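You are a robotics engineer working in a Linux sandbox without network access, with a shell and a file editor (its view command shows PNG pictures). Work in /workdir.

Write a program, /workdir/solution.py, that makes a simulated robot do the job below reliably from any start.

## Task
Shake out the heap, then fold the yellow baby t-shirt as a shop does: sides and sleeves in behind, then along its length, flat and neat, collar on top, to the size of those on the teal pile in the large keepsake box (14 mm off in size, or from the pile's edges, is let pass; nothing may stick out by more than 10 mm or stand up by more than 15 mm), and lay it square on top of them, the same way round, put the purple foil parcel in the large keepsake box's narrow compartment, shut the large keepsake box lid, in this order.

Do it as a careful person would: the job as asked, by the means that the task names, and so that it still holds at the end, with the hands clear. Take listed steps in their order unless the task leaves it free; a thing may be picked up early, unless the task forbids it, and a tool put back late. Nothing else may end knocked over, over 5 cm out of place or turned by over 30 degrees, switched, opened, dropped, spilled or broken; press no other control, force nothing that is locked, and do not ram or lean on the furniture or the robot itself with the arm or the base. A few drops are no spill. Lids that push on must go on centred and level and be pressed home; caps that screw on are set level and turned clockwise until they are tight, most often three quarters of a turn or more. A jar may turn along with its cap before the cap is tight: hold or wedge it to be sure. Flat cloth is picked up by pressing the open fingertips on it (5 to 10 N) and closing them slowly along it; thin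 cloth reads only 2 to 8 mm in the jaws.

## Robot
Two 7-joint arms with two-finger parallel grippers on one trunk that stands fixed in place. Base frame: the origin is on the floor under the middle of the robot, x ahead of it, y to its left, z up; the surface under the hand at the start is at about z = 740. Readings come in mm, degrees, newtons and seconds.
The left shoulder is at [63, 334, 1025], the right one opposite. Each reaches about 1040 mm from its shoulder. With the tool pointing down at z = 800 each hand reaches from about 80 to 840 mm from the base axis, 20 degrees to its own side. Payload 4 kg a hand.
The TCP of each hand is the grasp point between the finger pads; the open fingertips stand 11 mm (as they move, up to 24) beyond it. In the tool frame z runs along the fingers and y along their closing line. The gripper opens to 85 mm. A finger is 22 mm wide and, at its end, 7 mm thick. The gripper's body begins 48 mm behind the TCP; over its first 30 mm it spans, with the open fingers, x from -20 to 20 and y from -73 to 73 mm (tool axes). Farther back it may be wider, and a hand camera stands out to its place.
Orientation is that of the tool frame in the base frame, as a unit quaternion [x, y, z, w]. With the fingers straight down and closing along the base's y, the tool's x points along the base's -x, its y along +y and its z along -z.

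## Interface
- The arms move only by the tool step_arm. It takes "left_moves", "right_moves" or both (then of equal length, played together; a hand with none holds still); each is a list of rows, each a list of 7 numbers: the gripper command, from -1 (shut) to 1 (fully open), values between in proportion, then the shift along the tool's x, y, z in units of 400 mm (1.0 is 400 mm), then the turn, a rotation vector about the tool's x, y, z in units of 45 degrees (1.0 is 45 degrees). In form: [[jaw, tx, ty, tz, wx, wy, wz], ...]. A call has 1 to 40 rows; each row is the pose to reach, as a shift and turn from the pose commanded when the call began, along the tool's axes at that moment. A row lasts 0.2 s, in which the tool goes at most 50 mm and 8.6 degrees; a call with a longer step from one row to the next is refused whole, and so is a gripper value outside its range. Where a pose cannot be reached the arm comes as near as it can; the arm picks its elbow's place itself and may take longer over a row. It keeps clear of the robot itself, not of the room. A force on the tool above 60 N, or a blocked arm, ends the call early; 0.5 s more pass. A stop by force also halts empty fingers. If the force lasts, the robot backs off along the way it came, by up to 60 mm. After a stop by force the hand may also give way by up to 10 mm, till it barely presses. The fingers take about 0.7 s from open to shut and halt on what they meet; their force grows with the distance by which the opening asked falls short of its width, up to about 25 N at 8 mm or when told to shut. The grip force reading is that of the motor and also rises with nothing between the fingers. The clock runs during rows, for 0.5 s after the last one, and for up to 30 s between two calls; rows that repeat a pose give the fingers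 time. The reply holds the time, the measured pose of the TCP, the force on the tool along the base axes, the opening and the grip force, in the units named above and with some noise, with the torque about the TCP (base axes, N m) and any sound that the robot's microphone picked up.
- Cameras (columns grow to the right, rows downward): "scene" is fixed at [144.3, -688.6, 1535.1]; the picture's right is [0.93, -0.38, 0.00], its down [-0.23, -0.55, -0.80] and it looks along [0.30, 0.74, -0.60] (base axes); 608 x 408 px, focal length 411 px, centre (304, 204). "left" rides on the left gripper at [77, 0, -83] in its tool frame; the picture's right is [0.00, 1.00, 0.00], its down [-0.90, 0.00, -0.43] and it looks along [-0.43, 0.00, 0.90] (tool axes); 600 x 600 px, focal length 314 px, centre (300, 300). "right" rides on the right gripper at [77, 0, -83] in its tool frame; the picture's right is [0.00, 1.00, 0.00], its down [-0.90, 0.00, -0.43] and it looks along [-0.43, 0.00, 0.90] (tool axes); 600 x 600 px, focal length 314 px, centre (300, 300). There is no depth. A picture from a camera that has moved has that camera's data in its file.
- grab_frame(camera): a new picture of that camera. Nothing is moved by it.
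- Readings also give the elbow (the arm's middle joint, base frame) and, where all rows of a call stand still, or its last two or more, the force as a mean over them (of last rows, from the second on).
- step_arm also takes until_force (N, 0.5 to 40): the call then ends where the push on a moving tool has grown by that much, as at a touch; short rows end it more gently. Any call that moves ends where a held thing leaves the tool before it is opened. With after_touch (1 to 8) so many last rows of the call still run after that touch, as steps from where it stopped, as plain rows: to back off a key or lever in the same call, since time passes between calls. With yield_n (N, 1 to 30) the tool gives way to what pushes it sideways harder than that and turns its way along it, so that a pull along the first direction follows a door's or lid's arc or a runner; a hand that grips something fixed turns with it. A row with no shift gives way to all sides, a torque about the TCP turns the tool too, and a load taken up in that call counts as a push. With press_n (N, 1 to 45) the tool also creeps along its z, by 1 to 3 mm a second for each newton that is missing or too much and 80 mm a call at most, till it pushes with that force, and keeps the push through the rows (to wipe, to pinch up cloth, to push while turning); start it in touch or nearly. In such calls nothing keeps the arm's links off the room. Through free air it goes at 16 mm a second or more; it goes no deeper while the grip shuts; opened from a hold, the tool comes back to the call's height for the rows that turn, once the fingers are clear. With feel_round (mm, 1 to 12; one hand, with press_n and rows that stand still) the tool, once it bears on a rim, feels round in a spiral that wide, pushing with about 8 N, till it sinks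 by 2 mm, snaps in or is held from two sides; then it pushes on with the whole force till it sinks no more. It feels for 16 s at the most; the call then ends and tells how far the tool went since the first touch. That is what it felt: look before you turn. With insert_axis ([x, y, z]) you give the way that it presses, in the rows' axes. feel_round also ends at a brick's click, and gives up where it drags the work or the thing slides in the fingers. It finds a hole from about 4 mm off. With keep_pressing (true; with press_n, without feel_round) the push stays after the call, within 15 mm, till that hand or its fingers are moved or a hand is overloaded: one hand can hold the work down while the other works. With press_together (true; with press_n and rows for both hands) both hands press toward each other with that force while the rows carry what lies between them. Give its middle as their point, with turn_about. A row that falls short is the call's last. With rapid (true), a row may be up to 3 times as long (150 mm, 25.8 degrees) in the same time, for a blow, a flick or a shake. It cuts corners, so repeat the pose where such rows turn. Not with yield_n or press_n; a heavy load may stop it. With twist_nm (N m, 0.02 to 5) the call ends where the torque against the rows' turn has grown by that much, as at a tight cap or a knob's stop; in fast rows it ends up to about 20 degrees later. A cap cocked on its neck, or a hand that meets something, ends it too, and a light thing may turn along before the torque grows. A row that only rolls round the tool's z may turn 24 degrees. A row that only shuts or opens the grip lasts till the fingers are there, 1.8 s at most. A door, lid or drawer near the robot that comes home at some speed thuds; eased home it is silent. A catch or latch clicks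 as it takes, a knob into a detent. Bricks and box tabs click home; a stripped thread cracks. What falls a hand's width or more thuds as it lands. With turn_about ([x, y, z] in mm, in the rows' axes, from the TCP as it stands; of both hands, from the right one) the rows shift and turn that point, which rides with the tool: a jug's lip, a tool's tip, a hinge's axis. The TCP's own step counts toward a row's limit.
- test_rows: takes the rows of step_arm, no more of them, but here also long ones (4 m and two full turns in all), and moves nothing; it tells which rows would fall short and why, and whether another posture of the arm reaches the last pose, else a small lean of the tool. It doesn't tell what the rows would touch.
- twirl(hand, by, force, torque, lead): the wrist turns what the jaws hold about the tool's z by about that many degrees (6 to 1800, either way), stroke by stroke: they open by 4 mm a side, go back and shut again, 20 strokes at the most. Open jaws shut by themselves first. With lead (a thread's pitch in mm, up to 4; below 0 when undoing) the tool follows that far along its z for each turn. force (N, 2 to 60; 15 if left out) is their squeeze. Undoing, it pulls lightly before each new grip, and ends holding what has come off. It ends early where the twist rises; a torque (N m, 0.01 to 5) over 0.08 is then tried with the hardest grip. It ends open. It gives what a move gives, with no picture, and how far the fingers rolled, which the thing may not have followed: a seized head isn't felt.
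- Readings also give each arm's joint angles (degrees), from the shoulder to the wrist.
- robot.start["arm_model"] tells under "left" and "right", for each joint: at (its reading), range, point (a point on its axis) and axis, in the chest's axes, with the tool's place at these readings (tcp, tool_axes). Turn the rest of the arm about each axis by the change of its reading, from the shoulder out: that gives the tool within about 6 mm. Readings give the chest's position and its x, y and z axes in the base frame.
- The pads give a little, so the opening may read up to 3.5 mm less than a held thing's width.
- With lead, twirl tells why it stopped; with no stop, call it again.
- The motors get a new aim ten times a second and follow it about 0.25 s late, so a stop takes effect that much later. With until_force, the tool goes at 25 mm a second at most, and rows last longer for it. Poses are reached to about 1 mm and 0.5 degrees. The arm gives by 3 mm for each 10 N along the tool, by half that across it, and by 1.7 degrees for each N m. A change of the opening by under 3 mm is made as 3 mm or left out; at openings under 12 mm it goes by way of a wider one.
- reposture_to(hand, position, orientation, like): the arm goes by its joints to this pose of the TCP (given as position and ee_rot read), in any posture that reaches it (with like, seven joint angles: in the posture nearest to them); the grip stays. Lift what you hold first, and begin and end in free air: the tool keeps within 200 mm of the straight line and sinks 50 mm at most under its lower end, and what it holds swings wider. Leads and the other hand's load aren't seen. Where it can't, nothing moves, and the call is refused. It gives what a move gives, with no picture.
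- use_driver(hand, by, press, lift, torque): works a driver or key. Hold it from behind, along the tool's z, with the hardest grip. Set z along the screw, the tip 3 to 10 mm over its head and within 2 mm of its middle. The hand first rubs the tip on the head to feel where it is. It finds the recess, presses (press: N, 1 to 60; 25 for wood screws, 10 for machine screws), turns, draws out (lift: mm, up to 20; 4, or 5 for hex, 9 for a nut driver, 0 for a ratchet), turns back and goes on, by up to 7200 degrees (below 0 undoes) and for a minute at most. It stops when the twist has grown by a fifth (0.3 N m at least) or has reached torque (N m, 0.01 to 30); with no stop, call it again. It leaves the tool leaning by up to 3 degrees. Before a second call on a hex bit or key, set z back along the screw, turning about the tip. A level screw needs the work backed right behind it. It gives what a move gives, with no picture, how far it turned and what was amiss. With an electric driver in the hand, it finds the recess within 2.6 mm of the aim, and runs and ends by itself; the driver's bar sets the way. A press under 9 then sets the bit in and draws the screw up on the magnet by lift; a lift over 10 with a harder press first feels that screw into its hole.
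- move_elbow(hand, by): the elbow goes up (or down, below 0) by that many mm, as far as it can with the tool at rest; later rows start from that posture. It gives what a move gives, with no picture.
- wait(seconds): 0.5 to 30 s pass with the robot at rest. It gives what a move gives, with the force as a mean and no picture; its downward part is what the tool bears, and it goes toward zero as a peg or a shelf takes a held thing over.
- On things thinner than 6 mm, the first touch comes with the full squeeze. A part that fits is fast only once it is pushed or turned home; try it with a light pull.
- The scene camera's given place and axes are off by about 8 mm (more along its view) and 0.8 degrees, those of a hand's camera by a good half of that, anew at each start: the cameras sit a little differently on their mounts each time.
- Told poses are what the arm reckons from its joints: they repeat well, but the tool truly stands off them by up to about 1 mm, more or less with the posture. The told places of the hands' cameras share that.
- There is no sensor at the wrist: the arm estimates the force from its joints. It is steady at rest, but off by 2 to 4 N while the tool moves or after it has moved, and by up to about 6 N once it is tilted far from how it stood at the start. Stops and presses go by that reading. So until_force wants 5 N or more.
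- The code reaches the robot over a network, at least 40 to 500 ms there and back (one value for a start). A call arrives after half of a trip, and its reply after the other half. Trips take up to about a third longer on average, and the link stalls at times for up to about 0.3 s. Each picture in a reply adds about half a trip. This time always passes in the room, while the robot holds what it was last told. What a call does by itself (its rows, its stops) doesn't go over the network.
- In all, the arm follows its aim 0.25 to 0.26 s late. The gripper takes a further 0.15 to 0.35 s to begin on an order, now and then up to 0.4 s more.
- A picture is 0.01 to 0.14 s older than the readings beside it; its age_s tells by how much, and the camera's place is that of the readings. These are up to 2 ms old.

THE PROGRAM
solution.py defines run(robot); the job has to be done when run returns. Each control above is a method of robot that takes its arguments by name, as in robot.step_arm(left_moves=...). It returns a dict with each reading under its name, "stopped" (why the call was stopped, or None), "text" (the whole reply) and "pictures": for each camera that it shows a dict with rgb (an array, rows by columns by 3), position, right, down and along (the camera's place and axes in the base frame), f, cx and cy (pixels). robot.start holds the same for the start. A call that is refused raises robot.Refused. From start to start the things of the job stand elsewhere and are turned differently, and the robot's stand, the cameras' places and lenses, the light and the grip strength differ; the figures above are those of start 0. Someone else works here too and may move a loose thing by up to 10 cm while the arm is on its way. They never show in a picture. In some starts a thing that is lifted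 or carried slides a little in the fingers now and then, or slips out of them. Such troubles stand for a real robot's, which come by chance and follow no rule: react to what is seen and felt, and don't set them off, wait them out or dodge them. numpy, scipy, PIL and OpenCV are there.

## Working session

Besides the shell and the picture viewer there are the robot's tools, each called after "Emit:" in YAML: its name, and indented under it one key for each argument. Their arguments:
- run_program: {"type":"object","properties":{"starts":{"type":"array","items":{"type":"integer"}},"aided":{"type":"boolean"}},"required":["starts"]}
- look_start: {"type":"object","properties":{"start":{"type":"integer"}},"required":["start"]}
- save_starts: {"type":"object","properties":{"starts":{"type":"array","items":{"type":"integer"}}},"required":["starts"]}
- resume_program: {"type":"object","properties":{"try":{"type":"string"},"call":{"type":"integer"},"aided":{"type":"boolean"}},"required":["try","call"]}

Start 0 reads:
t: 0.0
left_position: [361.0, 105.3, 1178.5]
left_ee_rot: [0.0, 1.0, -0.001, 0.001]
left_ft_force: [0.0, 0.0, 0.0]
left_moment: [0.0, 0.0, 0.0]
left_gripper_width: 85.1
left_grip_force: 0.1
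left_joint angles: [34.9, 8.9, -2.1, 72.5, 0.3, 98.5, 143.2]
left_elbow: [115.8, 298.0, 1441.0]
right_position: [341.8, -156.4, 1178.5]
right_ee_rot: [0.0, 1.0, 0.0, 0.0]
right_ft_force: [0.0, 0.0, 0.0]
right_moment: [0.0, 0.0, 0.0]
right_gripper_width: 85.1
right_grip_force: 0.1
right_joint angles: [28.0, 2.8, -3.6, 79.4, 0.2, 97.8, 148.4]
right_elbow: [80.0, -324.9, 1445.1]
chest position: [-0.1, -0.0, 1024.7]
chest axes: [[1.0, 0.0004, 0.0], [-0.0004, 1.0, 0.0], [0.0, 0.0, 1.0]]
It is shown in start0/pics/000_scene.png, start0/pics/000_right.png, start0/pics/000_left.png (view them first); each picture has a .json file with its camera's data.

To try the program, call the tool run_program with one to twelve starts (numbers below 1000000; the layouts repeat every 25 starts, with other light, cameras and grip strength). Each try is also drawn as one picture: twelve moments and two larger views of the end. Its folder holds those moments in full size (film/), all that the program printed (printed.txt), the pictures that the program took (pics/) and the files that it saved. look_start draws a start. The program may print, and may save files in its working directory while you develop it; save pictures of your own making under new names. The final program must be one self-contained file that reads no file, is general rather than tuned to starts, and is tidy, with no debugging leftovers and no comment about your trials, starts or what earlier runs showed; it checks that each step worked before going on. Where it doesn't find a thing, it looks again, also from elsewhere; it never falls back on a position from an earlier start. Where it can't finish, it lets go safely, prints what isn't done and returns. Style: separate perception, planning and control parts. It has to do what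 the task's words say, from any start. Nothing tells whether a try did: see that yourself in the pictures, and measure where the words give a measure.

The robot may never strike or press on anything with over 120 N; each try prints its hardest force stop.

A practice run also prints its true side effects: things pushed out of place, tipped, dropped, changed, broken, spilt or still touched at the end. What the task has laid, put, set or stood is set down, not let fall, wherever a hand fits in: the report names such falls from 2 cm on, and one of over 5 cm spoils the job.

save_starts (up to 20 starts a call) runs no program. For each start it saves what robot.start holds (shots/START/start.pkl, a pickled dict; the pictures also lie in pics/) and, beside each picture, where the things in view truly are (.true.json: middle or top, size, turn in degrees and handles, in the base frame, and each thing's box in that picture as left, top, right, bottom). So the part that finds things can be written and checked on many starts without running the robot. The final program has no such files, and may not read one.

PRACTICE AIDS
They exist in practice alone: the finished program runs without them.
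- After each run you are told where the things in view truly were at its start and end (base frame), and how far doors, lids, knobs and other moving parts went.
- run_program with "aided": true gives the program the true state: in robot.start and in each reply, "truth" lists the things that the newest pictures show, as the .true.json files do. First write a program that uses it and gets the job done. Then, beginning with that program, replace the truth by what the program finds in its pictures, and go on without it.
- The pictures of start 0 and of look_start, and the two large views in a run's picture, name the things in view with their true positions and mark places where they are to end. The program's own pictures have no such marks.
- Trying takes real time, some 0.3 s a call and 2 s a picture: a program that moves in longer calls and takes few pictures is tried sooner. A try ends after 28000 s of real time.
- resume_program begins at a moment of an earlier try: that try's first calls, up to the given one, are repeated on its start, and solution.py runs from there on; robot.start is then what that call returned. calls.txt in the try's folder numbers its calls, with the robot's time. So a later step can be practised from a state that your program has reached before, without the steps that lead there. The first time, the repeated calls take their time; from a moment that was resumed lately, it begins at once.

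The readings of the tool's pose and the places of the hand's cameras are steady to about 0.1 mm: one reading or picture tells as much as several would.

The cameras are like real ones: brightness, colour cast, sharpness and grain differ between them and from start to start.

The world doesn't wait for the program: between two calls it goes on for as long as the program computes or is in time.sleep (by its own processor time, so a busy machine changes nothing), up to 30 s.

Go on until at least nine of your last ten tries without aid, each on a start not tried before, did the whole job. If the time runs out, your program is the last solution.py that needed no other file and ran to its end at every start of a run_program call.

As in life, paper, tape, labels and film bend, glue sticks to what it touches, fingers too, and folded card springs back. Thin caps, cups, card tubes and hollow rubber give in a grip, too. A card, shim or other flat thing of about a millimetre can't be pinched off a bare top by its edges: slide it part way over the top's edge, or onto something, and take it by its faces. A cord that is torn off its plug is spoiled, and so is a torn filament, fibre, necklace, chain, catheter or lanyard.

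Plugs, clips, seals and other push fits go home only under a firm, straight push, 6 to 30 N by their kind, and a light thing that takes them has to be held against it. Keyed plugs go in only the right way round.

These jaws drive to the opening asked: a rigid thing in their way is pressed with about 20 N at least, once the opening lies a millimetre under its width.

```bash
cd /workdir; ls -laR . | head -50; cat start0/pics/*.json; nproc; free -g; python3 -V; pip list 2>/dev/null
```

```text
.:
total 16
drwxr-xr-x  4 agent agent 4096 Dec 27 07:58 .
drwxr-xr-x 22 root  root  4096 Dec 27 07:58 ..
drwxr-xr-x  2 agent agent 4096 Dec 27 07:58 pics
drwxr-xr-x  3 agent agent 4096 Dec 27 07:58 start0

./pics:
total 8
drwxr-xr-x 2 agent agent 4096 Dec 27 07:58 .
drwxr-xr-x 4 agent agent 4096 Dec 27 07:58 ..

./start0:
total 12
drwxr-xr-x 3 agent agent 4096 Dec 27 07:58 .
drwxr-xr-x 4 agent agent 4096 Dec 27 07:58 ..
drwxr-xr-x 2 agent agent 4096 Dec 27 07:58 pics

./start0/pics:
total 1336
drwxr-xr-x 2 agent agent   4096 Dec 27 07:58 .
drwxr-xr-x 3 agent agent   4096 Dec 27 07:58 ..
-rw-r--r-- 1 agent agent    191 Jan  1  1970 000_left.json
-rw-r--r-- 1 agent agent 532921 Jan  1  1970 000_left.png
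-rw-r--r-- 1 agent agent    193 Jan  1  1970 000_right.json
-rw-r--r-- 1 agent agent 453516 Jan  1  1970 000_right.png
-rw-r--r-- 1 agent agent    197 Jan  1  1970 000_scene.json
-rw-r--r-- 1 agent agent 355743 Jan  1  1970 000_scene.png
{"position": [283.7, 105.1, 1262.7], "right": [-0.0002, 1.0, 0.0007], "down": [0.902, -0.0001, 0.4317], "along": [0.4317, 0.0008, -0.902], "f": 314.0, "cx": 300.0, "cy": 300.0, "age_s": 0.08}{"position": [266.0, -156.2, 1261.5], "right": [-0.0015, 1.0, 0.0026], "down": [0.9029, 0.0003, 0.4299], "along": [0.4299, 0.003, -0.9029], "f": 314.0, "cx": 300.0, "cy": 300.0, "age_s": 0.077}{"position": [144.3, -688.6, 1535.1], "right": [0.9251, -0.3798, 0.0], "down": [-0.2273, -0.5537, -0.8011], "along": [0.3042, 0.7411, -0.5985], "f": 411.0, "cx": 304.0, "cy": 204.0, "age_s": 0.083}2
               total        used        free      shared  buff/cache   available
Mem:               3           0           3           0           0           3
Swap:              0           0           0
Python 3.13.15
```

View /workdir/start0/pics/000_scene.png

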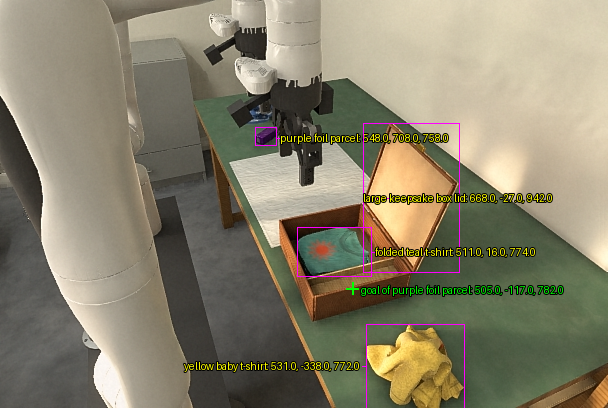

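View /workdir/start0/pics/000_right.png

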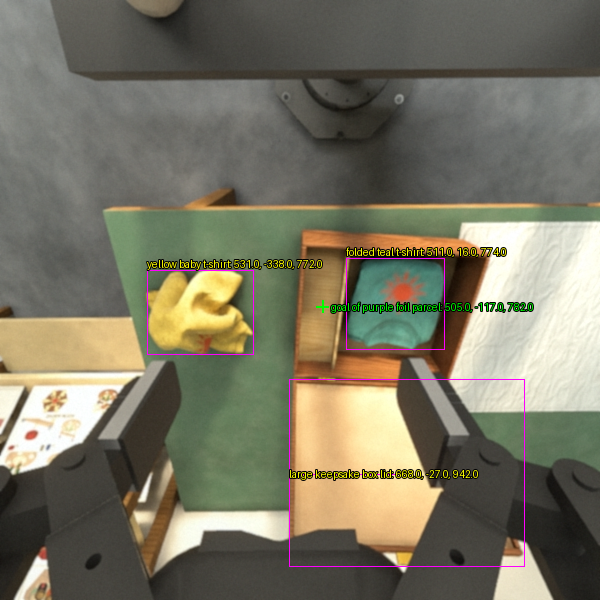

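View /workdir/start0/pics/000_left.png

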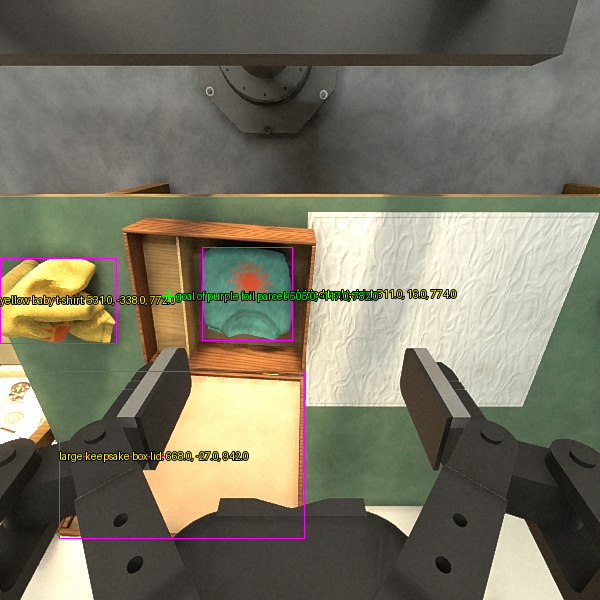

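Emit:
save_starts:
  starts: [0,1,2,3,4,5,6,7,8,9,10,11,12,13,14,15,16,17,18,19]

```text
shots/0: start.pkl, pics/000_scene.true.json, pics/000_right.true.json, pics/000_left.true.json
shots/1: start.pkl, pics/000_scene.true.json, pics/000_right.true.json, pics/000_left.true.json
shots/2: start.pkl, pics/000_scene.true.json, pics/000_right.true.json, pics/000_left.true.json
shots/3: start.pkl, pics/000_scene.true.json, pics/000_right.true.json, pics/000_left.true.json
shots/4: start.pkl, pics/000_scene.true.json, pics/000_right.true.json, pics/000_left.true.json
shots/5: start.pkl, pics/000_scene.true.json, pics/000_right.true.json, pics/000_left.true.json
shots/6: start.pkl, pics/000_scene.true.json, pics/000_right.true.json, pics/000_left.true.json
shots/7: start.pkl, pics/000_scene.true.json, pics/000_right.true.json, pics/000_left.true.json
shots/8: start.pkl, pics/000_scene.true.json, pics/000_right.true.json, pics/000_left.true.json
shots/9: start.pkl, pics/000_scene.true.json, pics/000_right.true.json, pics/000_left.true.json
shots/10: start.pkl, pics/000_scene.true.json, pics/000_right.true.json, pics/000_left.true.json
shots/11: start.pkl, pics/000_scene.true.json, pics/000_right.true.json, pics/000_left.true.json
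shots/12: start.pkl, pics/000_scene.true.json, pics/000_right.true.json, pics/000_left.true.json
shots/13: start.pkl, pics/000_scene.true.json, pics/000_right.true.json, pics/000_left.true.json
shots/14: start.pkl, pics/000_scene.true.json, pics/000_right.true.json, pics/000_left.true.json
shots/15: start.pkl, pics/000_scene.true.json, pics/000_right.true.json, pics/000_left.true.json
shots/16: start.pkl, pics/000_scene.true.json, pics/000_right.true.json, pics/000_left.true.json
shots/17: start.pkl, pics/000_scene.true.json, pics/000_right.true.json, pics/000_left.true.json
shots/18: start.pkl, pics/000_scene.true.json, pics/000_right.true.json, pics/000_left.true.json
shots/19: start.pkl, pics/000_scene.true.json, pics/000_right.true.json, pics/000_left.true.json
```

```bash
cd /workdir; ls shots shots/0 shots/0/pics; cat shots/0/pics/*.true.json; python3 -c "
import numpy, scipy, cv2, PIL; print(numpy.__version__, scipy.__version__, cv2.__version__, PIL.__version__)
import importlib
for m in ['matplotlib','mujoco','torch','sklearn','skimage','numba']:
    try: importlib.import_module(m); print(m,'ok')
    except Exception as e: print(m,'no')
"; which gcc g++ cc
```

```text
shots:
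0
1
10
11
12
13
14
15
16
17
18
19
2
3
4
5
6
7
8
9

shots/0:
pics
start.pkl

shots/0/pics:
000_left.json
000_left.png
000_left.true.json
000_right.json
000_right.png
000_right.true.json
000_scene.json
000_scene.png
000_scene.true.json
{"time_s": 0.0, "things": [{"name": "yellow baby t-shirt", "centre": [531.0, -338.0, 772.0], "corners": [[462.0, -252.0, 746.0], [491.0, -423.0, 745.0], [596.0, -402.0, 742.0], [621.0, -265.0, 748.0]], "top_z": 849.0, "own_corners": [[484.0, -292.0, 742.0], [507.0, -327.0, 742.0], [501.0, -426.0, 745.0], [613.0, -280.0, 741.0]], "lies_open": 0.25, "neck": [594.0, -404.0, 749.0], "box": [0, 258, 116, 343]}, {"name": "purple foil parcel", "centre": [548.0, 708.0, 758.0], "size": [90.0, 40.0, 36.0], "yaw": 36.0, "tilt": 0, "foot_top_z": [740.0, 776.0]}, {"name": "large keepsake box's narrow compartment", "top": [505.0, -117.0, 782.0], "size": [63.0, 230.0], "yaw": -94.0}, {"name": "large keepsake box lid", "centre": [668.0, -27.0, 942.0], "handles": [[689.0, -28.0, 1067.0]], "moves": "turns", "axis": [0.07, 1.0, 0.0], "pivot": [633.0, -24.0, 824.0], "now": 102.0, "shut_open": [0.0, 102.0], "box": [59, 371, 304, 538]}, {"name": "folded teal t-shirt", "centre": [511.0, 16.0, 774.0], "size": [163.0, 178.0, 20.0], "yaw": -94.0, "tilt": 0, "foot_top_z": [764.0, 784.0], "box": [202, 247, 292, 340]}]}{"time_s": 0.0, "things": [{"name": "yellow baby t-shirt", "centre": [531.0, -338.0, 772.0], "corners": [[462.0, -252.0, 746.0], [491.0, -423.0, 745.0], [596.0, -402.0, 742.0], [621.0, -265.0, 748.0]], "top_z": 849.0, "own_corners": [[484.0, -292.0, 742.0], [507.0, -327.0, 742.0], [501.0, -426.0, 745.0], [613.0, -280.0, 741.0]], "lies_open": 0.25, "neck": [594.0, -404.0, 749.0], "box": [147, 270, 253, 354]}, {"name": "purple foil parcel", "centre": [548.0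, 708.0, 758.0], "size": [90.0, 40.0, 36.0], "yaw": 36.0, "tilt": 0, "foot_top_z": [740.0, 776.0]}, {"name": "large keepsake box's narrow compartment", "top": [505.0, -117.0, 782.0], "size": [63.0, 230.0], "yaw": -94.0}, {"name": "large keepsake box lid", "centre": [668.0, -27.0, 942.0], "handles": [[689.0, -28.0, 1067.0]], "moves": "turns", "axis": [0.07, 1.0, 0.0], "pivot": [633.0, -24.0, 824.0], "now": 102.0, "shut_open": [0.0, 102.0], "box": [289, 379, 524, 566]}, {"name": "folded teal t-shirt", "centre": [511.0, 16.0, 774.0], "size": [163.0, 178.0, 20.0], "yaw": -94.0, "tilt": 0, "foot_top_z": [764.0, 784.0], "box": [346, 258, 444, 349]}]}{"time_s": 0.0, "things": [{"name": "yellow baby t-shirt", "centre": [531.0, -338.0, 772.0], "corners": [[462.0, -252.0, 746.0], [491.0, -423.0, 745.0], [596.0, -402.0, 742.0], [621.0, -265.0, 748.0]], "top_z": 849.0, "own_corners": [[484.0, -292.0, 742.0], [507.0, -327.0, 742.0], [501.0, -426.0, 745.0], [613.0, -280.0, 741.0]], "lies_open": 0.25, "neck": [594.0, -404.0, 749.0], "box": [366, 324, 464, 408]}, {"name": "purple foil parcel", "centre": [548.0, 708.0, 758.0], "size": [90.0, 40.0, 36.0], "yaw": 36.0, "tilt": 0, "foot_top_z": [740.0, 776.0], "box": [255, 127, 276, 145]}, {"name": "large keepsake box's narrow compartment", "top": [505.0, -117.0, 782.0], "size": [63.0, 230.0], "yaw": -94.0}, {"name": "large keepsake box lid", "centre": [668.0, -27.0, 942.0], "handles": [[689.0, -28.0, 1067.0]], "moves": "turns", "axis": [0.07, 1.0, 0.0], "pivot": [633.0, -24.0, 824.0], "now": 102.0, "shut_open": [0.0, 102.0], "box": [363, 123, 459, 272]}, {"name": "folded teal t-shirt", "centre": [511.0, 16.0, 774.0], "size": [163.0, 178.0, 20.0], "yaw": -94.0, "tilt": 0, "foot_top_z": [764.0, 784.0], "box": [297, 227, 371, 276]}]}2.3.5 1.16.1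 4.12.0 12.3.0
matplotlib no
mujoco ok
torch no
sklearn no
skimage no
numba nowhich: no gcc in (/usr/local/sbin:/usr/local/bin:/usr/sbin:/usr/bin:/sbin:/bin)
which: no g++ in (/usr/local/sbin:/usr/local/bin:/usr/sbin:/usr/bin:/sbin:/bin)
which: no cc in (/usr/local/sbin:/usr/local/bin:/usr/sbin:/usr/bin:/sbin:/bin)
```

Emit:
save_starts:
  starts: [20,21,22,23,24]

```text
shots/20: start.pkl, pics/000_scene.true.json, pics/000_right.true.json, pics/000_left.true.json
shots/21: start.pkl, pics/000_scene.true.json, pics/000_right.true.json, pics/000_left.true.json
shots/22: start.pkl, pics/000_scene.true.json, pics/000_right.true.json, pics/000_left.true.json
shots/23: start.pkl, pics/000_scene.true.json, pics/000_right.true.json, pics/000_left.true.json
shots/24: start.pkl, pics/000_scene.true.json, pics/000_right.true.json, pics/000_left.true.json
```

```bash
cd /workdir; mkdir -p dev view; cat > dev/summ.py <<'E'
import json,pickle,sys
for s in range(25):
    T=json.load(open(f'shots/{s}/pics/000_scene.true.json'))['things']
    st=pickle.load(open(f'shots/{s}/start.pkl','rb'))
    print('---',s, st['left_position'],st['right_position'], st.get('chest position'))
    for t in T:
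        t=dict(t); t.pop('box',None)
        for k in ['corners','own_corners','moves','tilt']: t.pop(k,None)
        print('   ',t)
E
python3 dev/summ.py; python3 -c "
import pickle
st=pickle.load(open('/workdir/shots/0/start.pkl','rb'))
for k,v in st.items():
    if k!='pictures': print(k,':',v)
print({k:{a:(b if a!='rgb' else b.shape) for a,b in v.items()} for k,v in st['pictures'].items()})
"
```

```text
--- 0 [361.0, 105.3, 1178.5] [341.8, -156.4, 1178.5] [-0.1, -0.0, 1024.7]
    {'name': 'yellow baby t-shirt', 'centre': [531.0, -338.0, 772.0], 'top_z': 849.0, 'lies_open': 0.25, 'neck': [594.0, -404.0, 749.0]}
    {'name': 'purple foil parcel', 'centre': [548.0, 708.0, 758.0], 'size': [90.0, 40.0, 36.0], 'yaw': 36.0, 'foot_top_z': [740.0, 776.0]}
    {'name': "large keepsake box's narrow compartment", 'top': [505.0, -117.0, 782.0], 'size': [63.0, 230.0], 'yaw': -94.0}
    {'name': 'large keepsake box lid', 'centre': [668.0, -27.0, 942.0], 'handles': [[689.0, -28.0, 1067.0]], 'axis': [0.07, 1.0, 0.0], 'pivot': [633.0, -24.0, 824.0], 'now': 102.0, 'shut_open': [0.0, 102.0]}
    {'name': 'folded teal t-shirt', 'centre': [511.0, 16.0, 774.0], 'size': [163.0, 178.0, 20.0], 'yaw': -94.0, 'foot_top_z': [764.0, 784.0]}
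--- 1 [458.9, -36.0, 1178.1] [352.1, -296.0, 1178.4] [0.0, -0.1, 1024.8]
    {'name': 'yellow baby t-shirt', 'centre': [590.0, -591.0, 772.0], 'top_z': 849.0, 'lies_open': 0.25, 'neck': [630.0, -674.0, 749.0]}
    {'name': 'purple foil parcel', 'centre': [514.0, 462.0, 758.0], 'size': [90.0, 40.0, 36.0], 'yaw': -50.0, 'foot_top_z': [740.0, 776.0]}
    {'name': "large keepsake box's narrow compartment", 'top': [547.0, -316.0, 782.0], 'size': [63.0, 230.0], 'yaw': -107.0}
    {'name': 'large keepsake box lid', 'centre': [726.0, -264.0, 942.0], 'handles': [[747.0, -271.0, 1067.0]], 'axis': [0.29, 0.96, 0.0], 'pivot': [693.0, -254.0, 824.0], 'now': 102.0, 'shut_open': [0.0, 102.0]}
--- 2 [457.4, 47.0, 1200.3] [380.5, -388.4, 1178.6] [0.0, 0.0, 1024.9]
    {'name': 'yellow baby t-shirt', 'centre': [479.0, -527.0, 772.0], 'top_z': 849.0, 'lies_open': 0.24, 'neck': [519.0, -608.0, 749.0]}
    {'name': 'purple foil parcel', 'centre': [560.0, 490.0, 758.0], 'size': [90.0, 40.0, 36.0], 'yaw': -177.0, 'foot_top_z': [740.0, 776.0]}
    {'name': "large keepsake box's narrow compartment", 'top': [616.0, -281.0, 782.0], 'size': [63.0, 230.0], 'yaw': -85.0}
    {'name': 'large keepsake box lid', 'centre': [762.0, -165.0, 942.0], 'handles': [[783.0, -163.0, 1067.0]], 'axis': [-0.09, 1.0, 0.0], 'pivot': [727.0, -168.0, 824.0], 'now': 102.0, 'shut_open': [0.0, 102.0]}
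--- 3 [366.7, 84.3, 1178.2] [336.4, -313.6, 1177.5] [-0.0, 0.0, 1024.7]
    {'name': 'yellow baby t-shirt', 'centre': [444.0, -505.0, 772.0], 'top_z': 849.0, 'lies_open': 0.25, 'neck': [477.0, -591.0, 749.0]}
    {'name': 'purple foil parcel', 'centre': [482.0, 519.0, 758.0], 'size': [90.0, 40.0, 36.0], 'yaw': -99.0, 'foot_top_z': [740.0, 776.0]}
    {'name': "large keepsake box's narrow compartment", 'top': [497.0, -208.0, 782.0], 'size': [63.0, 230.0], 'yaw': -117.0}
    {'name': 'large keepsake box lid', 'centre': [682.0, -188.0, 942.0], 'handles': [[701.0, -198.0, 1067.0]], 'axis': [0.45, 0.89, 0.0], 'pivot': [651.0, -173.0, 824.0], 'now': 102.0, 'shut_open': [0.0, 102.0]}
--- 4 [458.3, -37.8, 1178.7] [328.7, -321.7, 1202.8] [-0.2, -0.1, 1024.6]
    {'name': 'yellow baby t-shirt', 'centre': [523.0, -605.0, 772.0], 'top_z': 849.0, 'lies_open': 0.25, 'neck': [556.0, -690.0, 749.0]}
    {'name': 'purple foil parcel', 'centre': [555.0, 375.0, 758.0], 'size': [90.0, 40.0, 36.0], 'yaw': 124.0, 'foot_top_z': [740.0, 776.0]}
    {'name': "large keepsake box's narrow compartment", 'top': [626.0, -361.0, 782.0], 'size': [63.0, 230.0], 'yaw': -82.0}
    {'name': 'large keepsake box lid', 'centre': [766.0, -239.0, 942.0], 'handles': [[788.0, -236.0, 1067.0]], 'axis': [-0.14, 0.99, 0.0], 'pivot': [732.0, -244.0, 824.0], 'now': 102.0, 'shut_open': [0.0, 102.0]}
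--- 5 [459.8, 10.2, 1178.1] [315.7, -333.9, 1241.1] [0.0, -0.1, 1024.8]
    {'name': 'yellow baby t-shirt', 'centre': [561.0, -514.0, 772.0], 'top_z': 849.0, 'lies_open': 0.25, 'neck': [572.0, -605.0, 749.0]}
    {'name': 'purple foil parcel', 'centre': [464.0, 485.0, 758.0], 'size': [90.0, 40.0, 36.0], 'yaw': 50.0, 'foot_top_z': [740.0, 776.0]}
    {'name': "large keepsake box's narrow compartment", 'top': [577.0, -266.0, 782.0], 'size': [63.0, 230.0], 'yaw': -63.0}
    {'name': 'large keepsake box lid', 'centre': [670.0, -104.0, 942.0], 'handles': [[689.0, -94.0, 1067.0]], 'axis': [-0.46, 0.89, 0.0], 'pivot': [639.0, -120.0, 824.0], 'now': 102.0, 'shut_open': [0.0, 102.0]}
    {'name': 'folded teal t-shirt', 'centre': [513.0, -149.0, 774.0], 'size': [163.0, 178.0, 20.0], 'yaw': -62.0, 'foot_top_z': [764.0, 784.0]}
--- 6 [375.7, 20.5, 1239.4] [334.6, -314.9, 1178.1] [0.1, -0.0, 1024.7]
    {'name': 'yellow baby t-shirt', 'centre': [478.0, -602.0, 772.0], 'top_z': 849.0, 'lies_open': 0.25, 'neck': [494.0, -692.0, 749.0]}
    {'name': 'purple foil parcel', 'centre': [541.0, 458.0, 758.0], 'size': [90.0, 40.0, 36.0], 'yaw': -4.0, 'foot_top_z': [740.0, 776.0]}
    {'name': "large keepsake box's narrow compartment", 'top': [608.0, -382.0, 782.0], 'size': [63.0, 230.0], 'yaw': -89.0}
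    {'name': 'large keepsake box lid', 'centre': [763.0, -279.0, 942.0], 'handles': [[785.0, -278.0, 1067.0]], 'axis': [-0.01, 1.0, 0.0], 'pivot': [728.0, -279.0, 824.0], 'now': 102.0, 'shut_open': [0.0, 102.0]}
--- 7 [457.4, 52.2, 1178.4] [304.3, -221.0, 1224.0] [0.2, 0.0, 1024.9]
    {'name': 'yellow baby t-shirt', 'centre': [523.0, -474.0, 772.0], 'top_z': 849.0, 'lies_open': 0.25, 'neck': [543.0, -564.0, 749.0]}
    {'name': 'purple foil parcel', 'centre': [579.0, 473.0, 758.0], 'size': [90.0, 40.0, 36.0], 'yaw': -36.0, 'foot_top_z': [740.0, 776.0]}
    {'name': "large keepsake box's narrow compartment", 'top': [602.0, -278.0, 782.0], 'size': [63.0, 230.0], 'yaw': -78.0}
    {'name': 'large keepsake box lid', 'centre': [734.0, -146.0, 942.0], 'handles': [[755.0, -141.0, 1067.0]], 'axis': [-0.21, 0.98, 0.0], 'pivot': [700.0, -153.0, 824.0], 'now': 102.0, 'shut_open': [0.0, 102.0]}
--- 8 [458.1, -35.2, 1178.1] [355.3, -411.3, 1206.0] [-0.0, 0.0, 1024.8]
    {'name': 'yellow baby t-shirt', 'centre': [476.0, -741.0, 772.0], 'top_z': 849.0, 'lies_open': 0.24, 'neck': [525.0, -818.0, 749.0]}
    {'name': 'purple foil parcel', 'centre': [462.0, 224.0, 758.0], 'size': [90.0, 40.0, 36.0], 'yaw': 38.0, 'foot_top_z': [740.0, 776.0]}
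    {'name': "large keepsake box's narrow compartment", 'top': [543.0, -525.0, 782.0], 'size': [63.0, 230.0], 'yaw': -76.0}
    {'name': 'large keepsake box lid', 'centre': [670.0, -388.0, 942.0], 'handles': [[691.0, -383.0, 1067.0]], 'axis': [-0.25, 0.97, 0.0], 'pivot': [636.0, -397.0, 824.0], 'now': 102.0, 'shut_open': [0.0, 102.0]}
--- 9 [459.4, 23.8, 1178.2] [375.5, -265.7, 1178.4] [0.1, 0.1, 1024.9]
    {'name': 'yellow baby t-shirt', 'centre': [533.0, -493.0, 772.0], 'top_z': 849.0, 'lies_open': 0.25, 'neck': [570.0, -577.0, 749.0]}
    {'name': 'purple foil parcel', 'centre': [591.0, 515.0, 758.0], 'size': [90.0, 40.0, 36.0], 'yaw': -88.0, 'foot_top_z': [740.0, 776.0]}
    {'name': "large keepsake box's narrow compartment", 'top': [597.0, -270.0, 782.0], 'size': [63.0, 230.0], 'yaw': -97.0}
    {'name': 'large keepsake box lid', 'centre': [765.0, -189.0, 942.0], 'handles': [[786.0, -192.0, 1067.0]], 'axis': [0.13, 0.99, 0.0], 'pivot': [730.0, -185.0, 824.0], 'now': 102.0, 'shut_open': [0.0, 102.0]}
--- 10 [370.9, 63.5, 1203.8] [326.1, -187.8, 1249.3] [0.1, -0.1, 1024.6]
    {'name': 'yellow baby t-shirt', 'centre': [488.0, -467.0, 772.0], 'top_z': 849.0, 'lies_open': 0.25, 'neck': [531.0, -548.0, 749.0]}
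    {'name': 'purple foil parcel', 'centre': [483.0, 579.0, 758.0], 'size': [90.0, 40.0, 36.0], 'yaw': 152.0, 'foot_top_z': [740.0, 776.0]}
    {'name': "large keepsake box's narrow compartment", 'top': [538.0, -173.0, 782.0], 'size': [63.0, 230.0], 'yaw': -99.0}
    {'name': 'large keepsake box lid', 'centre': [709.0, -98.0, 942.0], 'handles': [[730.0, -101.0, 1067.0]], 'axis': [0.16, 0.99, 0.0], 'pivot': [674.0, -92.0, 824.0], 'now': 102.0, 'shut_open': [0.0, 102.0]}
--- 11 [376.0, -2.6, 1223.9] [268.9, -373.1, 1225.6] [0.0, 0.0, 1024.8]
    {'name': 'yellow baby t-shirt', 'centre': [557.0, -712.0, 772.0], 'top_z': 849.0, 'lies_open': 0.25, 'neck': [613.0, -784.0, 749.0]}
    {'name': 'purple foil parcel', 'centre': [523.0, 241.0, 758.0], 'size': [90.0, 40.0, 36.0], 'yaw': 82.0, 'foot_top_z': [740.0, 776.0]}
    {'name': "large keepsake box's narrow compartment", 'top': [584.0, -511.0, 782.0], 'size': [63.0, 230.0], 'yaw': -89.0}
    {'name': 'large keepsake box lid', 'centre': [738.0, -407.0, 942.0], 'handles': [[760.0, -407.0, 1067.0]], 'axis': [-0.02, 1.0, 0.0], 'pivot': [704.0, -408.0, 824.0], 'now': 102.0, 'shut_open': [0.0, 102.0]}
--- 12 [370.2, 66.8, 1178.4] [347.2, -301.6, 1178.4] [0.1, -0.1, 1024.9]
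    {'name': 'yellow baby t-shirt', 'centre': [621.0, -508.0, 772.0], 'top_z': 849.0, 'lies_open': 0.25, 'neck': [655.0, -593.0, 749.0]}
    {'name': 'purple foil parcel', 'centre': [630.0, 536.0, 758.0], 'size': [90.0, 40.0, 36.0], 'yaw': 161.0, 'foot_top_z': [740.0, 776.0]}
    {'name': "large keepsake box's narrow compartment", 'top': [667.0, -259.0, 782.0], 'size': [63.0, 230.0], 'yaw': -81.0}
    {'name': 'large keepsake box lid', 'centre': [804.0, -133.0, 942.0], 'handles': [[825.0, -130.0, 1067.0]], 'axis': [-0.16, 0.99, 0.0], 'pivot': [770.0, -139.0, 824.0], 'now': 102.0, 'shut_open': [0.0, 102.0]}
--- 13 [374.2, 38.7, 1227.7] [354.1, -412.2, 1199.2] [0.1, -0.0, 1024.8]
    {'name': 'yellow baby t-shirt', 'centre': [458.0, -519.0, 772.0], 'top_z': 849.0, 'lies_open': 0.25, 'neck': [501.0, -600.0, 749.0]}
    {'name': 'purple foil parcel', 'centre': [555.0, 499.0, 758.0], 'size': [90.0, 40.0, 36.0], 'yaw': 12.0, 'foot_top_z': [740.0, 776.0]}
    {'name': "large keepsake box's narrow compartment", 'top': [561.0, -326.0, 782.0], 'size': [63.0, 230.0], 'yaw': -92.0}
    {'name': 'large keepsake box lid', 'centre': [720.0, -230.0, 942.0], 'handles': [[742.0, -231.0, 1067.0]], 'axis': [0.04, 1.0, 0.0], 'pivot': [686.0, -229.0, 824.0], 'now': 102.0, 'shut_open': [0.0, 102.0]}
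--- 14 [458.3, -38.6, 1178.5] [367.4, -401.1, 1178.5] [0.1, 0.0, 1024.6]
    {'name': 'yellow baby t-shirt', 'centre': [399.0, -679.0, 772.0], 'top_z': 849.0, 'lies_open': 0.24, 'neck': [424.0, -767.0, 749.0]}
    {'name': 'purple foil parcel', 'centre': [423.0, 278.0, 758.0], 'size': [90.0, 40.0, 36.0], 'yaw': 43.0, 'foot_top_z': [740.0, 776.0]}
    {'name': "large keepsake box's narrow compartment", 'top': [416.0, -444.0, 782.0], 'size': [63.0, 230.0], 'yaw': -74.0}
    {'name': 'large keepsake box lid', 'centre': [538.0, -304.0, 942.0], 'handles': [[559.0, -298.0, 1067.0]], 'axis': [-0.28, 0.96, 0.0], 'pivot': [504.0, -313.0, 824.0], 'now': 102.0, 'shut_open': [0.0, 102.0]}
    {'name': 'large keepsake box', 'centre': [388.0, -347.0, 782.0], 'size': [278.0, 242.0, 84.0], 'yaw': -74.0, 'foot_top_z': [740.0, 824.0]}
    {'name': 'folded teal t-shirt', 'centre': [376.0, -317.0, 774.0], 'size': [163.0, 178.0, 20.0], 'yaw': -74.0, 'foot_top_z': [764.0, 784.0]}
    {'name': 'folded teal t-shirt', 'centre': [381.0, -311.0, 754.0], 'size': [163.0, 178.0, 20.0], 'yaw': -74.0, 'foot_top_z': [742.0, 766.0]}
--- 15 [375.6, 9.3, 1246.1] [360.8, -285.8, 1178.5] [0.0, 0.0, 1024.8]
    {'name': 'yellow baby t-shirt', 'centre': [598.0, -505.0, 772.0], 'top_z': 849.0, 'lies_open': 0.25, 'neck': [652.0, -579.0, 749.0]}
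    {'name': 'purple foil parcel', 'centre': [625.0, 472.0, 758.0], 'size': [90.0, 40.0, 36.0], 'yaw': -156.0, 'foot_top_z': [740.0, 776.0]}
    {'name': "large keepsake box's narrow compartment", 'top': [613.0, -282.0, 782.0], 'size': [63.0, 230.0], 'yaw': -92.0}
    {'name': 'large keepsake box lid', 'centre': [773.0, -187.0, 942.0], 'handles': [[794.0, -188.0, 1067.0]], 'axis': [0.04, 1.0, 0.0], 'pivot': [738.0, -185.0, 824.0], 'now': 102.0, 'shut_open': [0.0, 102.0]}
--- 16 [382.4, 386.4, 1178.5] [374.9, -28.2, 1245.8] [-0.1, -0.1, 1024.6]
    {'name': 'yellow baby t-shirt', 'centre': [347.0, -197.0, 772.0], 'top_z': 849.0, 'lies_open': 0.25, 'neck': [413.0, -261.0, 749.0]}
    {'name': 'purple foil parcel', 'centre': [375.0, 814.0, 758.0], 'size': [90.0, 40.0, 36.0], 'yaw': -73.0, 'foot_top_z': [740.0, 776.0]}
    {'name': "large keepsake box's narrow compartment", 'top': [435.0, 44.0, 782.0], 'size': [63.0, 230.0], 'yaw': -88.0}
    {'name': 'large keepsake box lid', 'centre': [588.0, 151.0, 942.0], 'handles': [[610.0, 152.0, 1067.0]], 'axis': [-0.03, 1.0, 0.0], 'pivot': [553.0, 150.0, 824.0], 'now': 102.0, 'shut_open': [0.0, 102.0]}
--- 17 [370.9, -62.1, 1178.9] [326.2, -434.0, 1178.8] [0.0, -0.1, 1024.9]
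    {'name': 'yellow baby t-shirt', 'centre': [530.0, -593.0, 772.0], 'top_z': 849.0, 'lies_open': 0.25, 'neck': [572.0, -674.0, 749.0]}
    {'name': 'purple foil parcel', 'centre': [484.0, 436.0, 758.0], 'size': [90.0, 40.0, 36.0], 'yaw': 119.0, 'foot_top_z': [740.0, 776.0]}
    {'name': "large keepsake box's narrow compartment", 'top': [465.0, -341.0, 782.0], 'size': [63.0, 230.0], 'yaw': -111.0}
    {'name': 'large keepsake box lid', 'centre': [647.0, -302.0, 942.0], 'handles': [[667.0, -309.0, 1067.0]], 'axis': [0.36, 0.93, 0.0], 'pivot': [615.0, -289.0, 824.0], 'now': 102.0, 'shut_open': [0.0, 102.0]}
--- 18 [375.1, 34.5, 1245.9] [401.4, -366.4, 1178.0] [-0.0, 0.1, 1024.9]
    {'name': 'yellow baby t-shirt', 'centre': [500.0, -493.0, 772.0], 'top_z': 849.0, 'lies_open': 0.24, 'neck': [553.0, -567.0, 749.0]}
    {'name': 'purple foil parcel', 'centre': [430.0, 560.0, 758.0], 'size': [90.0, 40.0, 36.0], 'yaw': -156.0, 'foot_top_z': [740.0, 776.0]}
    {'name': "large keepsake box's narrow compartment", 'top': [466.0, -255.0, 782.0], 'size': [63.0, 230.0], 'yaw': -102.0}
    {'name': 'large keepsake box lid', 'centre': [640.0, -187.0, 942.0], 'handles': [[661.0, -191.0, 1067.0]], 'axis': [0.2, 0.98, 0.0], 'pivot': [605.0, -180.0, 824.0], 'now': 102.0, 'shut_open': [0.0, 102.0]}
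--- 19 [365.7, 88.3, 1209.4] [361.2, -284.9, 1214.4] [-0.1, 0.0, 1024.8]
    {'name': 'yellow baby t-shirt', 'centre': [487.0, -445.0, 772.0], 'top_z': 849.0, 'lies_open': 0.25, 'neck': [558.0, -503.0, 749.0]}
    {'name': 'purple foil parcel', 'centre': [493.0, 596.0, 758.0], 'size': [90.0, 40.0, 36.0], 'yaw': -172.0, 'foot_top_z': [740.0, 776.0]}
    {'name': "large keepsake box's narrow compartment", 'top': [555.0, -175.0, 782.0], 'size': [63.0, 230.0], 'yaw': -74.0}
    {'name': 'large keepsake box lid', 'centre': [677.0, -34.0, 942.0], 'handles': [[698.0, -28.0, 1067.0]], 'axis': [-0.28, 0.96, 0.0], 'pivot': [643.0, -44.0, 824.0], 'now': 102.0, 'shut_open': [0.0, 102.0]}
--- 20 [374.6, 35.5, 1225.7] [312.4, -337.6, 1230.3] [-0.2, 0.1, 1024.9]
    {'name': 'yellow baby t-shirt', 'centre': [417.0, -458.0, 772.0], 'top_z': 849.0, 'lies_open': 0.25, 'neck': [477.0, -527.0, 749.0]}
    {'name': 'purple foil parcel', 'centre': [460.0, 544.0, 758.0], 'size': [90.0, 40.0, 36.0], 'yaw': -137.0, 'foot_top_z': [740.0, 776.0]}
    {'name': "large keepsake box's narrow compartment", 'top': [503.0, -279.0, 782.0], 'size': [63.0, 230.0], 'yaw': -79.0}
    {'name': 'large keepsake box lid', 'centre': [636.0, -149.0, 942.0], 'handles': [[658.0, -145.0, 1067.0]], 'axis': [-0.19, 0.98, 0.0], 'pivot': [602.0, -156.0, 824.0], 'now': 102.0, 'shut_open': [0.0, 102.0]}
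--- 21 [457.0, 50.3, 1178.2] [368.1, -276.6, 1209.3] [0.0, -0.1, 1024.7]
    {'name': 'yellow baby t-shirt', 'centre': [491.0, -549.0, 772.0], 'top_z': 849.0, 'lies_open': 0.24, 'neck': [557.0, -613.0, 749.0]}
    {'name': 'purple foil parcel', 'centre': [522.0, 495.0, 758.0], 'size': [90.0, 40.0, 36.0], 'yaw': 97.0, 'foot_top_z': [740.0, 776.0]}
    {'name': "large keepsake box's narrow compartment", 'top': [568.0, -295.0, 782.0], 'size': [63.0, 230.0], 'yaw': -94.0}
    {'name': 'large keepsake box lid', 'centre': [731.0, -205.0, 942.0], 'handles': [[753.0, -206.0, 1067.0]], 'axis': [0.07, 1.0, 0.0], 'pivot': [697.0, -202.0, 824.0], 'now': 102.0, 'shut_open': [0.0, 102.0]}
--- 22 [375.7, -11.9, 1239.7] [361.2, -406.3, 1203.9] [0.1, 0.2, 1025.0]
    {'name': 'yellow baby t-shirt', 'centre': [473.0, -601.0, 772.0], 'top_z': 849.0, 'lies_open': 0.25, 'neck': [528.0, -674.0, 749.0]}
    {'name': 'purple foil parcel', 'centre': [526.0, 393.0, 758.0], 'size': [90.0, 40.0, 36.0], 'yaw': -150.0, 'foot_top_z': [740.0, 776.0]}
    {'name': "large keepsake box's narrow compartment", 'top': [573.0, -426.0, 782.0], 'size': [63.0, 230.0], 'yaw': -80.0}
    {'name': 'large keepsake box lid', 'centre': [709.0, -298.0, 942.0], 'handles': [[730.0, -294.0, 1067.0]], 'axis': [-0.18, 0.98, 0.0], 'pivot': [675.0, -304.0, 824.0], 'now': 102.0, 'shut_open': [0.0, 102.0]}
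--- 23 [460.2, -7.6, 1178.7] [359.2, -287.6, 1208.4] [0.1, 0.1, 1025.0]
    {'name': 'yellow baby t-shirt', 'centre': [465.0, -517.0, 772.0], 'top_z': 849.0, 'lies_open': 0.25, 'neck': [494.0, -604.0, 749.0]}
    {'name': 'purple foil parcel', 'centre': [586.0, 419.0, 758.0], 'size': [90.0, 40.0, 36.0], 'yaw': -58.0, 'foot_top_z': [740.0, 776.0]}
    {'name': "large keepsake box's narrow compartment", 'top': [636.0, -291.0, 782.0], 'size': [63.0, 230.0], 'yaw': -69.0}
    {'name': 'large keepsake box lid', 'centre': [744.0, -140.0, 942.0], 'handles': [[764.0, -132.0, 1067.0]], 'axis': [-0.36, 0.93, 0.0], 'pivot': [712.0, -153.0, 824.0], 'now': 102.0, 'shut_open': [0.0, 102.0]}
--- 24 [366.0, 83.2, 1178.5] [306.8, -218.3, 1221.0] [-0.0, -0.1, 1024.9]
    {'name': 'yellow baby t-shirt', 'centre': [495.0, -427.0, 772.0], 'top_z': 849.0, 'lies_open': 0.24, 'neck': [538.0, -508.0, 749.0]}
    {'name': 'purple foil parcel', 'centre': [445.0, 520.0, 758.0], 'size': [90.0, 40.0, 36.0], 'yaw': 162.0, 'foot_top_z': [740.0, 776.0]}
    {'name': "large keepsake box's narrow compartment", 'top': [519.0, -205.0, 782.0], 'size': [63.0, 230.0], 'yaw': -85.0}
    {'name': 'large keepsake box lid', 'centre': [666.0, -90.0, 942.0], 'handles': [[688.0, -88.0, 1067.0]], 'axis': [-0.08, 1.0, 0.0], 'pivot': [631.0, -93.0, 824.0], 'now': 102.0, 'shut_open': [0.0, 102.0]}
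stopped : None
text : t: 0.0
left_position: [361.0, 105.3, 1178.5]
left_ee_rot: [0.0, 1.0, -0.001, 0.001]
left_ft_force: [0.0, 0.0, 0.0]
left_moment: [0.0, 0.0, 0.0]
left_gripper_width: 85.1
left_grip_force: 0.1
left_joint angles: [34.9, 8.9, -2.1, 72.5, 0.3, 98.5, 143.2]
left_elbow: [115.8, 298.0, 1441.0]
right_position: [341.8, -156.4, 1178.5]
right_ee_rot: [0.0, 1.0, 0.0, 0.0]
right_ft_force: [0.0, 0.0, 0.0]
right_moment: [0.0, 0.0, 0.0]
right_gripper_width: 85.1
right_grip_force: 0.1
right_joint angles: [28.0, 2.8, -3.6, 79.4, 0.2, 97.8, 148.4]
right_elbow: [80.0, -324.9, 1445.1]
chest position: [-0.1, -0.0, 1024.7]
chest axes: [[1.0, 0.0004, 0.0], [-0.0004, 1.0, 0.0], [0.0, 0.0, 1.0]]
t : 0.0
left_position : [361.0, 105.3, 1178.5]
left_ee_rot : [0.0, 1.0, -0.001, 0.001]
left_ft_force : [0.0, 0.0, 0.0]
left_moment : [0.0, 0.0, 0.0]
left_gripper_width : 85.1
left_grip_force : 0.1
left_joint angles : [34.9, 8.9, -2.1, 72.5, 0.3, 98.5, 143.2]
left_elbow : [115.8, 298.0, 1441.0]
right_position : [341.8, -156.4, 1178.5]
right_ee_rot : [0.0, 1.0, 0.0, 0.0]
right_ft_force : [0.0, 0.0, 0.0]
right_moment : [0.0, 0.0, 0.0]
right_gripper_width : 85.1
right_grip_force : 0.1
right_joint angles : [28.0, 2.8, -3.6, 79.4, 0.2, 97.8, 148.4]
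right_elbow : [80.0, -324.9, 1445.1]
chest position : [-0.1, -0.0, 1024.7]
chest axes : [[1.0, 0.0004, 0.0], [-0.0004, 1.0, 0.0], [0.0, 0.0, 1.0]]
arm_model : {'left': {'at': [34.89, 8.86, -2.06, 72.46, 0.3, 98.54, 143.17], 'range': [[-175.0, 175.0], [-126.0, 126.0], [-175.0, 175.0], [2.0, 145.0], [-175.0, 175.0], [-117.0, 117.0], [-175.0, 175.0]], 'point': [[60.0, 330.0, -128.4], [63.1, 334.4, 0.0], [93.3, 321.1, 207.9], [116.1, 297.5, 415.8], [277.1, 168.7, 447.3], [360.7, 105.8, 463.3], [360.9, 105.3, 295.8]], 'axis': [[0.0, 0.0, -1.0], [0.572, 0.8203, 0.0], [0.1264, -0.0881, 0.9881], [0.6007, 0.7994, -0.0055], [0.7908, -0.5932, 0.151], [0.6001, 0.7999, -0.0004], [0.0018, -0.0018, -1.0]], 'slides': [False, False, False, False, False, False, False], 'tcp': [361.2, 105.1, 153.8], 'tool_axes': [[-1.0, 0.0008, -0.0018], [0.0008, 1.0, -0.0018], [0.0018, -0.0018, -1.0]]}, 'right': {'at': [28.02, 2.79, -3.58, 79.39, 0.16, 97.84, 148.44], 'range': [[-175.0, 175.0], [-126.0, 126.0], [-175.0, 175.0], [2.0, 145.0], [-175.0, 175.0], [-117.0, 117.0], [-175.0, 175.0]], 'point': [[60.0, -330.0, -128.4], [62.5, -334.7, 0.0], [74.6, -335.6, 210.1], [80.2, -325.3, 420.3], [252.8, -211.8, 448.7], [342.1, -156.7, 463.1], [342.0, -156.5, 295.7]], 'axis': [[0.0, 0.0, 1.0], [-0.4698, 0.8828, 0.0], [-0.0429, -0.0228, -0.9988], [-0.524, 0.8517, 0.003], [-0.844, -0.5188, -0.1362], [-0.5237, 0.8519, 0.0002], [0.0003, -0.0001, 1.0]], 'slides': [False, False, False, False, False, False, False], 'tcp': [342.0, -156.5, 153.6], 'tool_axes': [[-1.0, -0.0004, 0.0003], [-0.0004, 1.0, 0.0001], [-0.0003, 0.0001, -1.0]]}}
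{'scene': {'position': array([ 144.3, -688.6, 1535.1]), 'right': array([ 0.9251, -0.3798,  0.    ]), 'down': array([-0.2273, -0.5537, -0.8011]), 'along': array([ 0.3042,  0.7411, -0.5985]), 'f': 411.0, 'cx': 304.0, 'cy': 204.0, 'age_s': 0.083, 'rgb': (408, 608, 3)}, 'right': {'position': array([ 266. , -156.2, 1261.5]), 'right': array([-0.0015,  1.    ,  0.0026]), 'down': array([9.029e-01, 3.000e-04, 4.299e-01]), 'along': array([ 0.4299,  0.003 , -0.9029]), 'f': 314.0, 'cx': 300.0, 'cy': 300.0, 'age_s': 0.077, 'rgb': (600, 600, 3)}, 'left': {'position': array([ 283.7,  105.1, 1262.7]), 'right': array([-2.e-04,  1.e+00,  7.e-04]), 'down': array([ 9.020e-01, -1.000e-04,  4.317e-01]), 'along': array([ 4.317e-01,  8.000e-04, -9.020e-01]), 'f': 314.0, 'cx': 300.0, 'cy': 300.0, 'age_s': 0.08, 'rgb': (600, 600, 3)}}
```

```bash
cd /workdir; cat > dev/mont.py <<'E'
import cv2,numpy as np,sys
def montage(files,cols,out,scale=1.0,labels=None):
    ims=[]
    for i,f in enumerate(files):
        im=cv2.imread(f) if isinstance(f,str) else f
        im=cv2.resize(im,None,fx=scale,fy=scale,interpolation=cv2.INTER_AREA if scale<1 else cv2.INTER_CUBIC)
        lab=labels[i] if labels else (f if isinstance(f,str) else str(i))
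        cv2.putText(im,str(lab)[-40:],(3,14),cv2.FONT_HERSHEY_SIMPLEX,0.45,(0,0,255),1)
        ims.append(im)
    h=max(i.shape[0] for i in ims); w=max(i.shape[1] for i in ims)
    rows=(len(ims)+cols-1)//cols
    M=np.zeros((rows*h,cols*w,3),np.uint8)
    for i,im in enumerate(ims):
        M[i//cols*h:i//cols*h+im.shape[0],i%cols*w:i%cols*w+im.shape[1]]=im
    cv2.imwrite(out,M)
if __name__=='__main__':
    montage(sys.argv[4:],int(sys.argv[2]),sys.argv[1],float(sys.argv[3]))
E
python3 dev/mont.py view/a.png 3 1 shots/{1,2,3,4,5,6,7,8,9}/pics/000_scene.png
python3 dev/mont.py view/b.png 4 0.75 shots/{1,2,3,4,5,8}/pics/000_{right,left}.png
```

```text
(no output)
```

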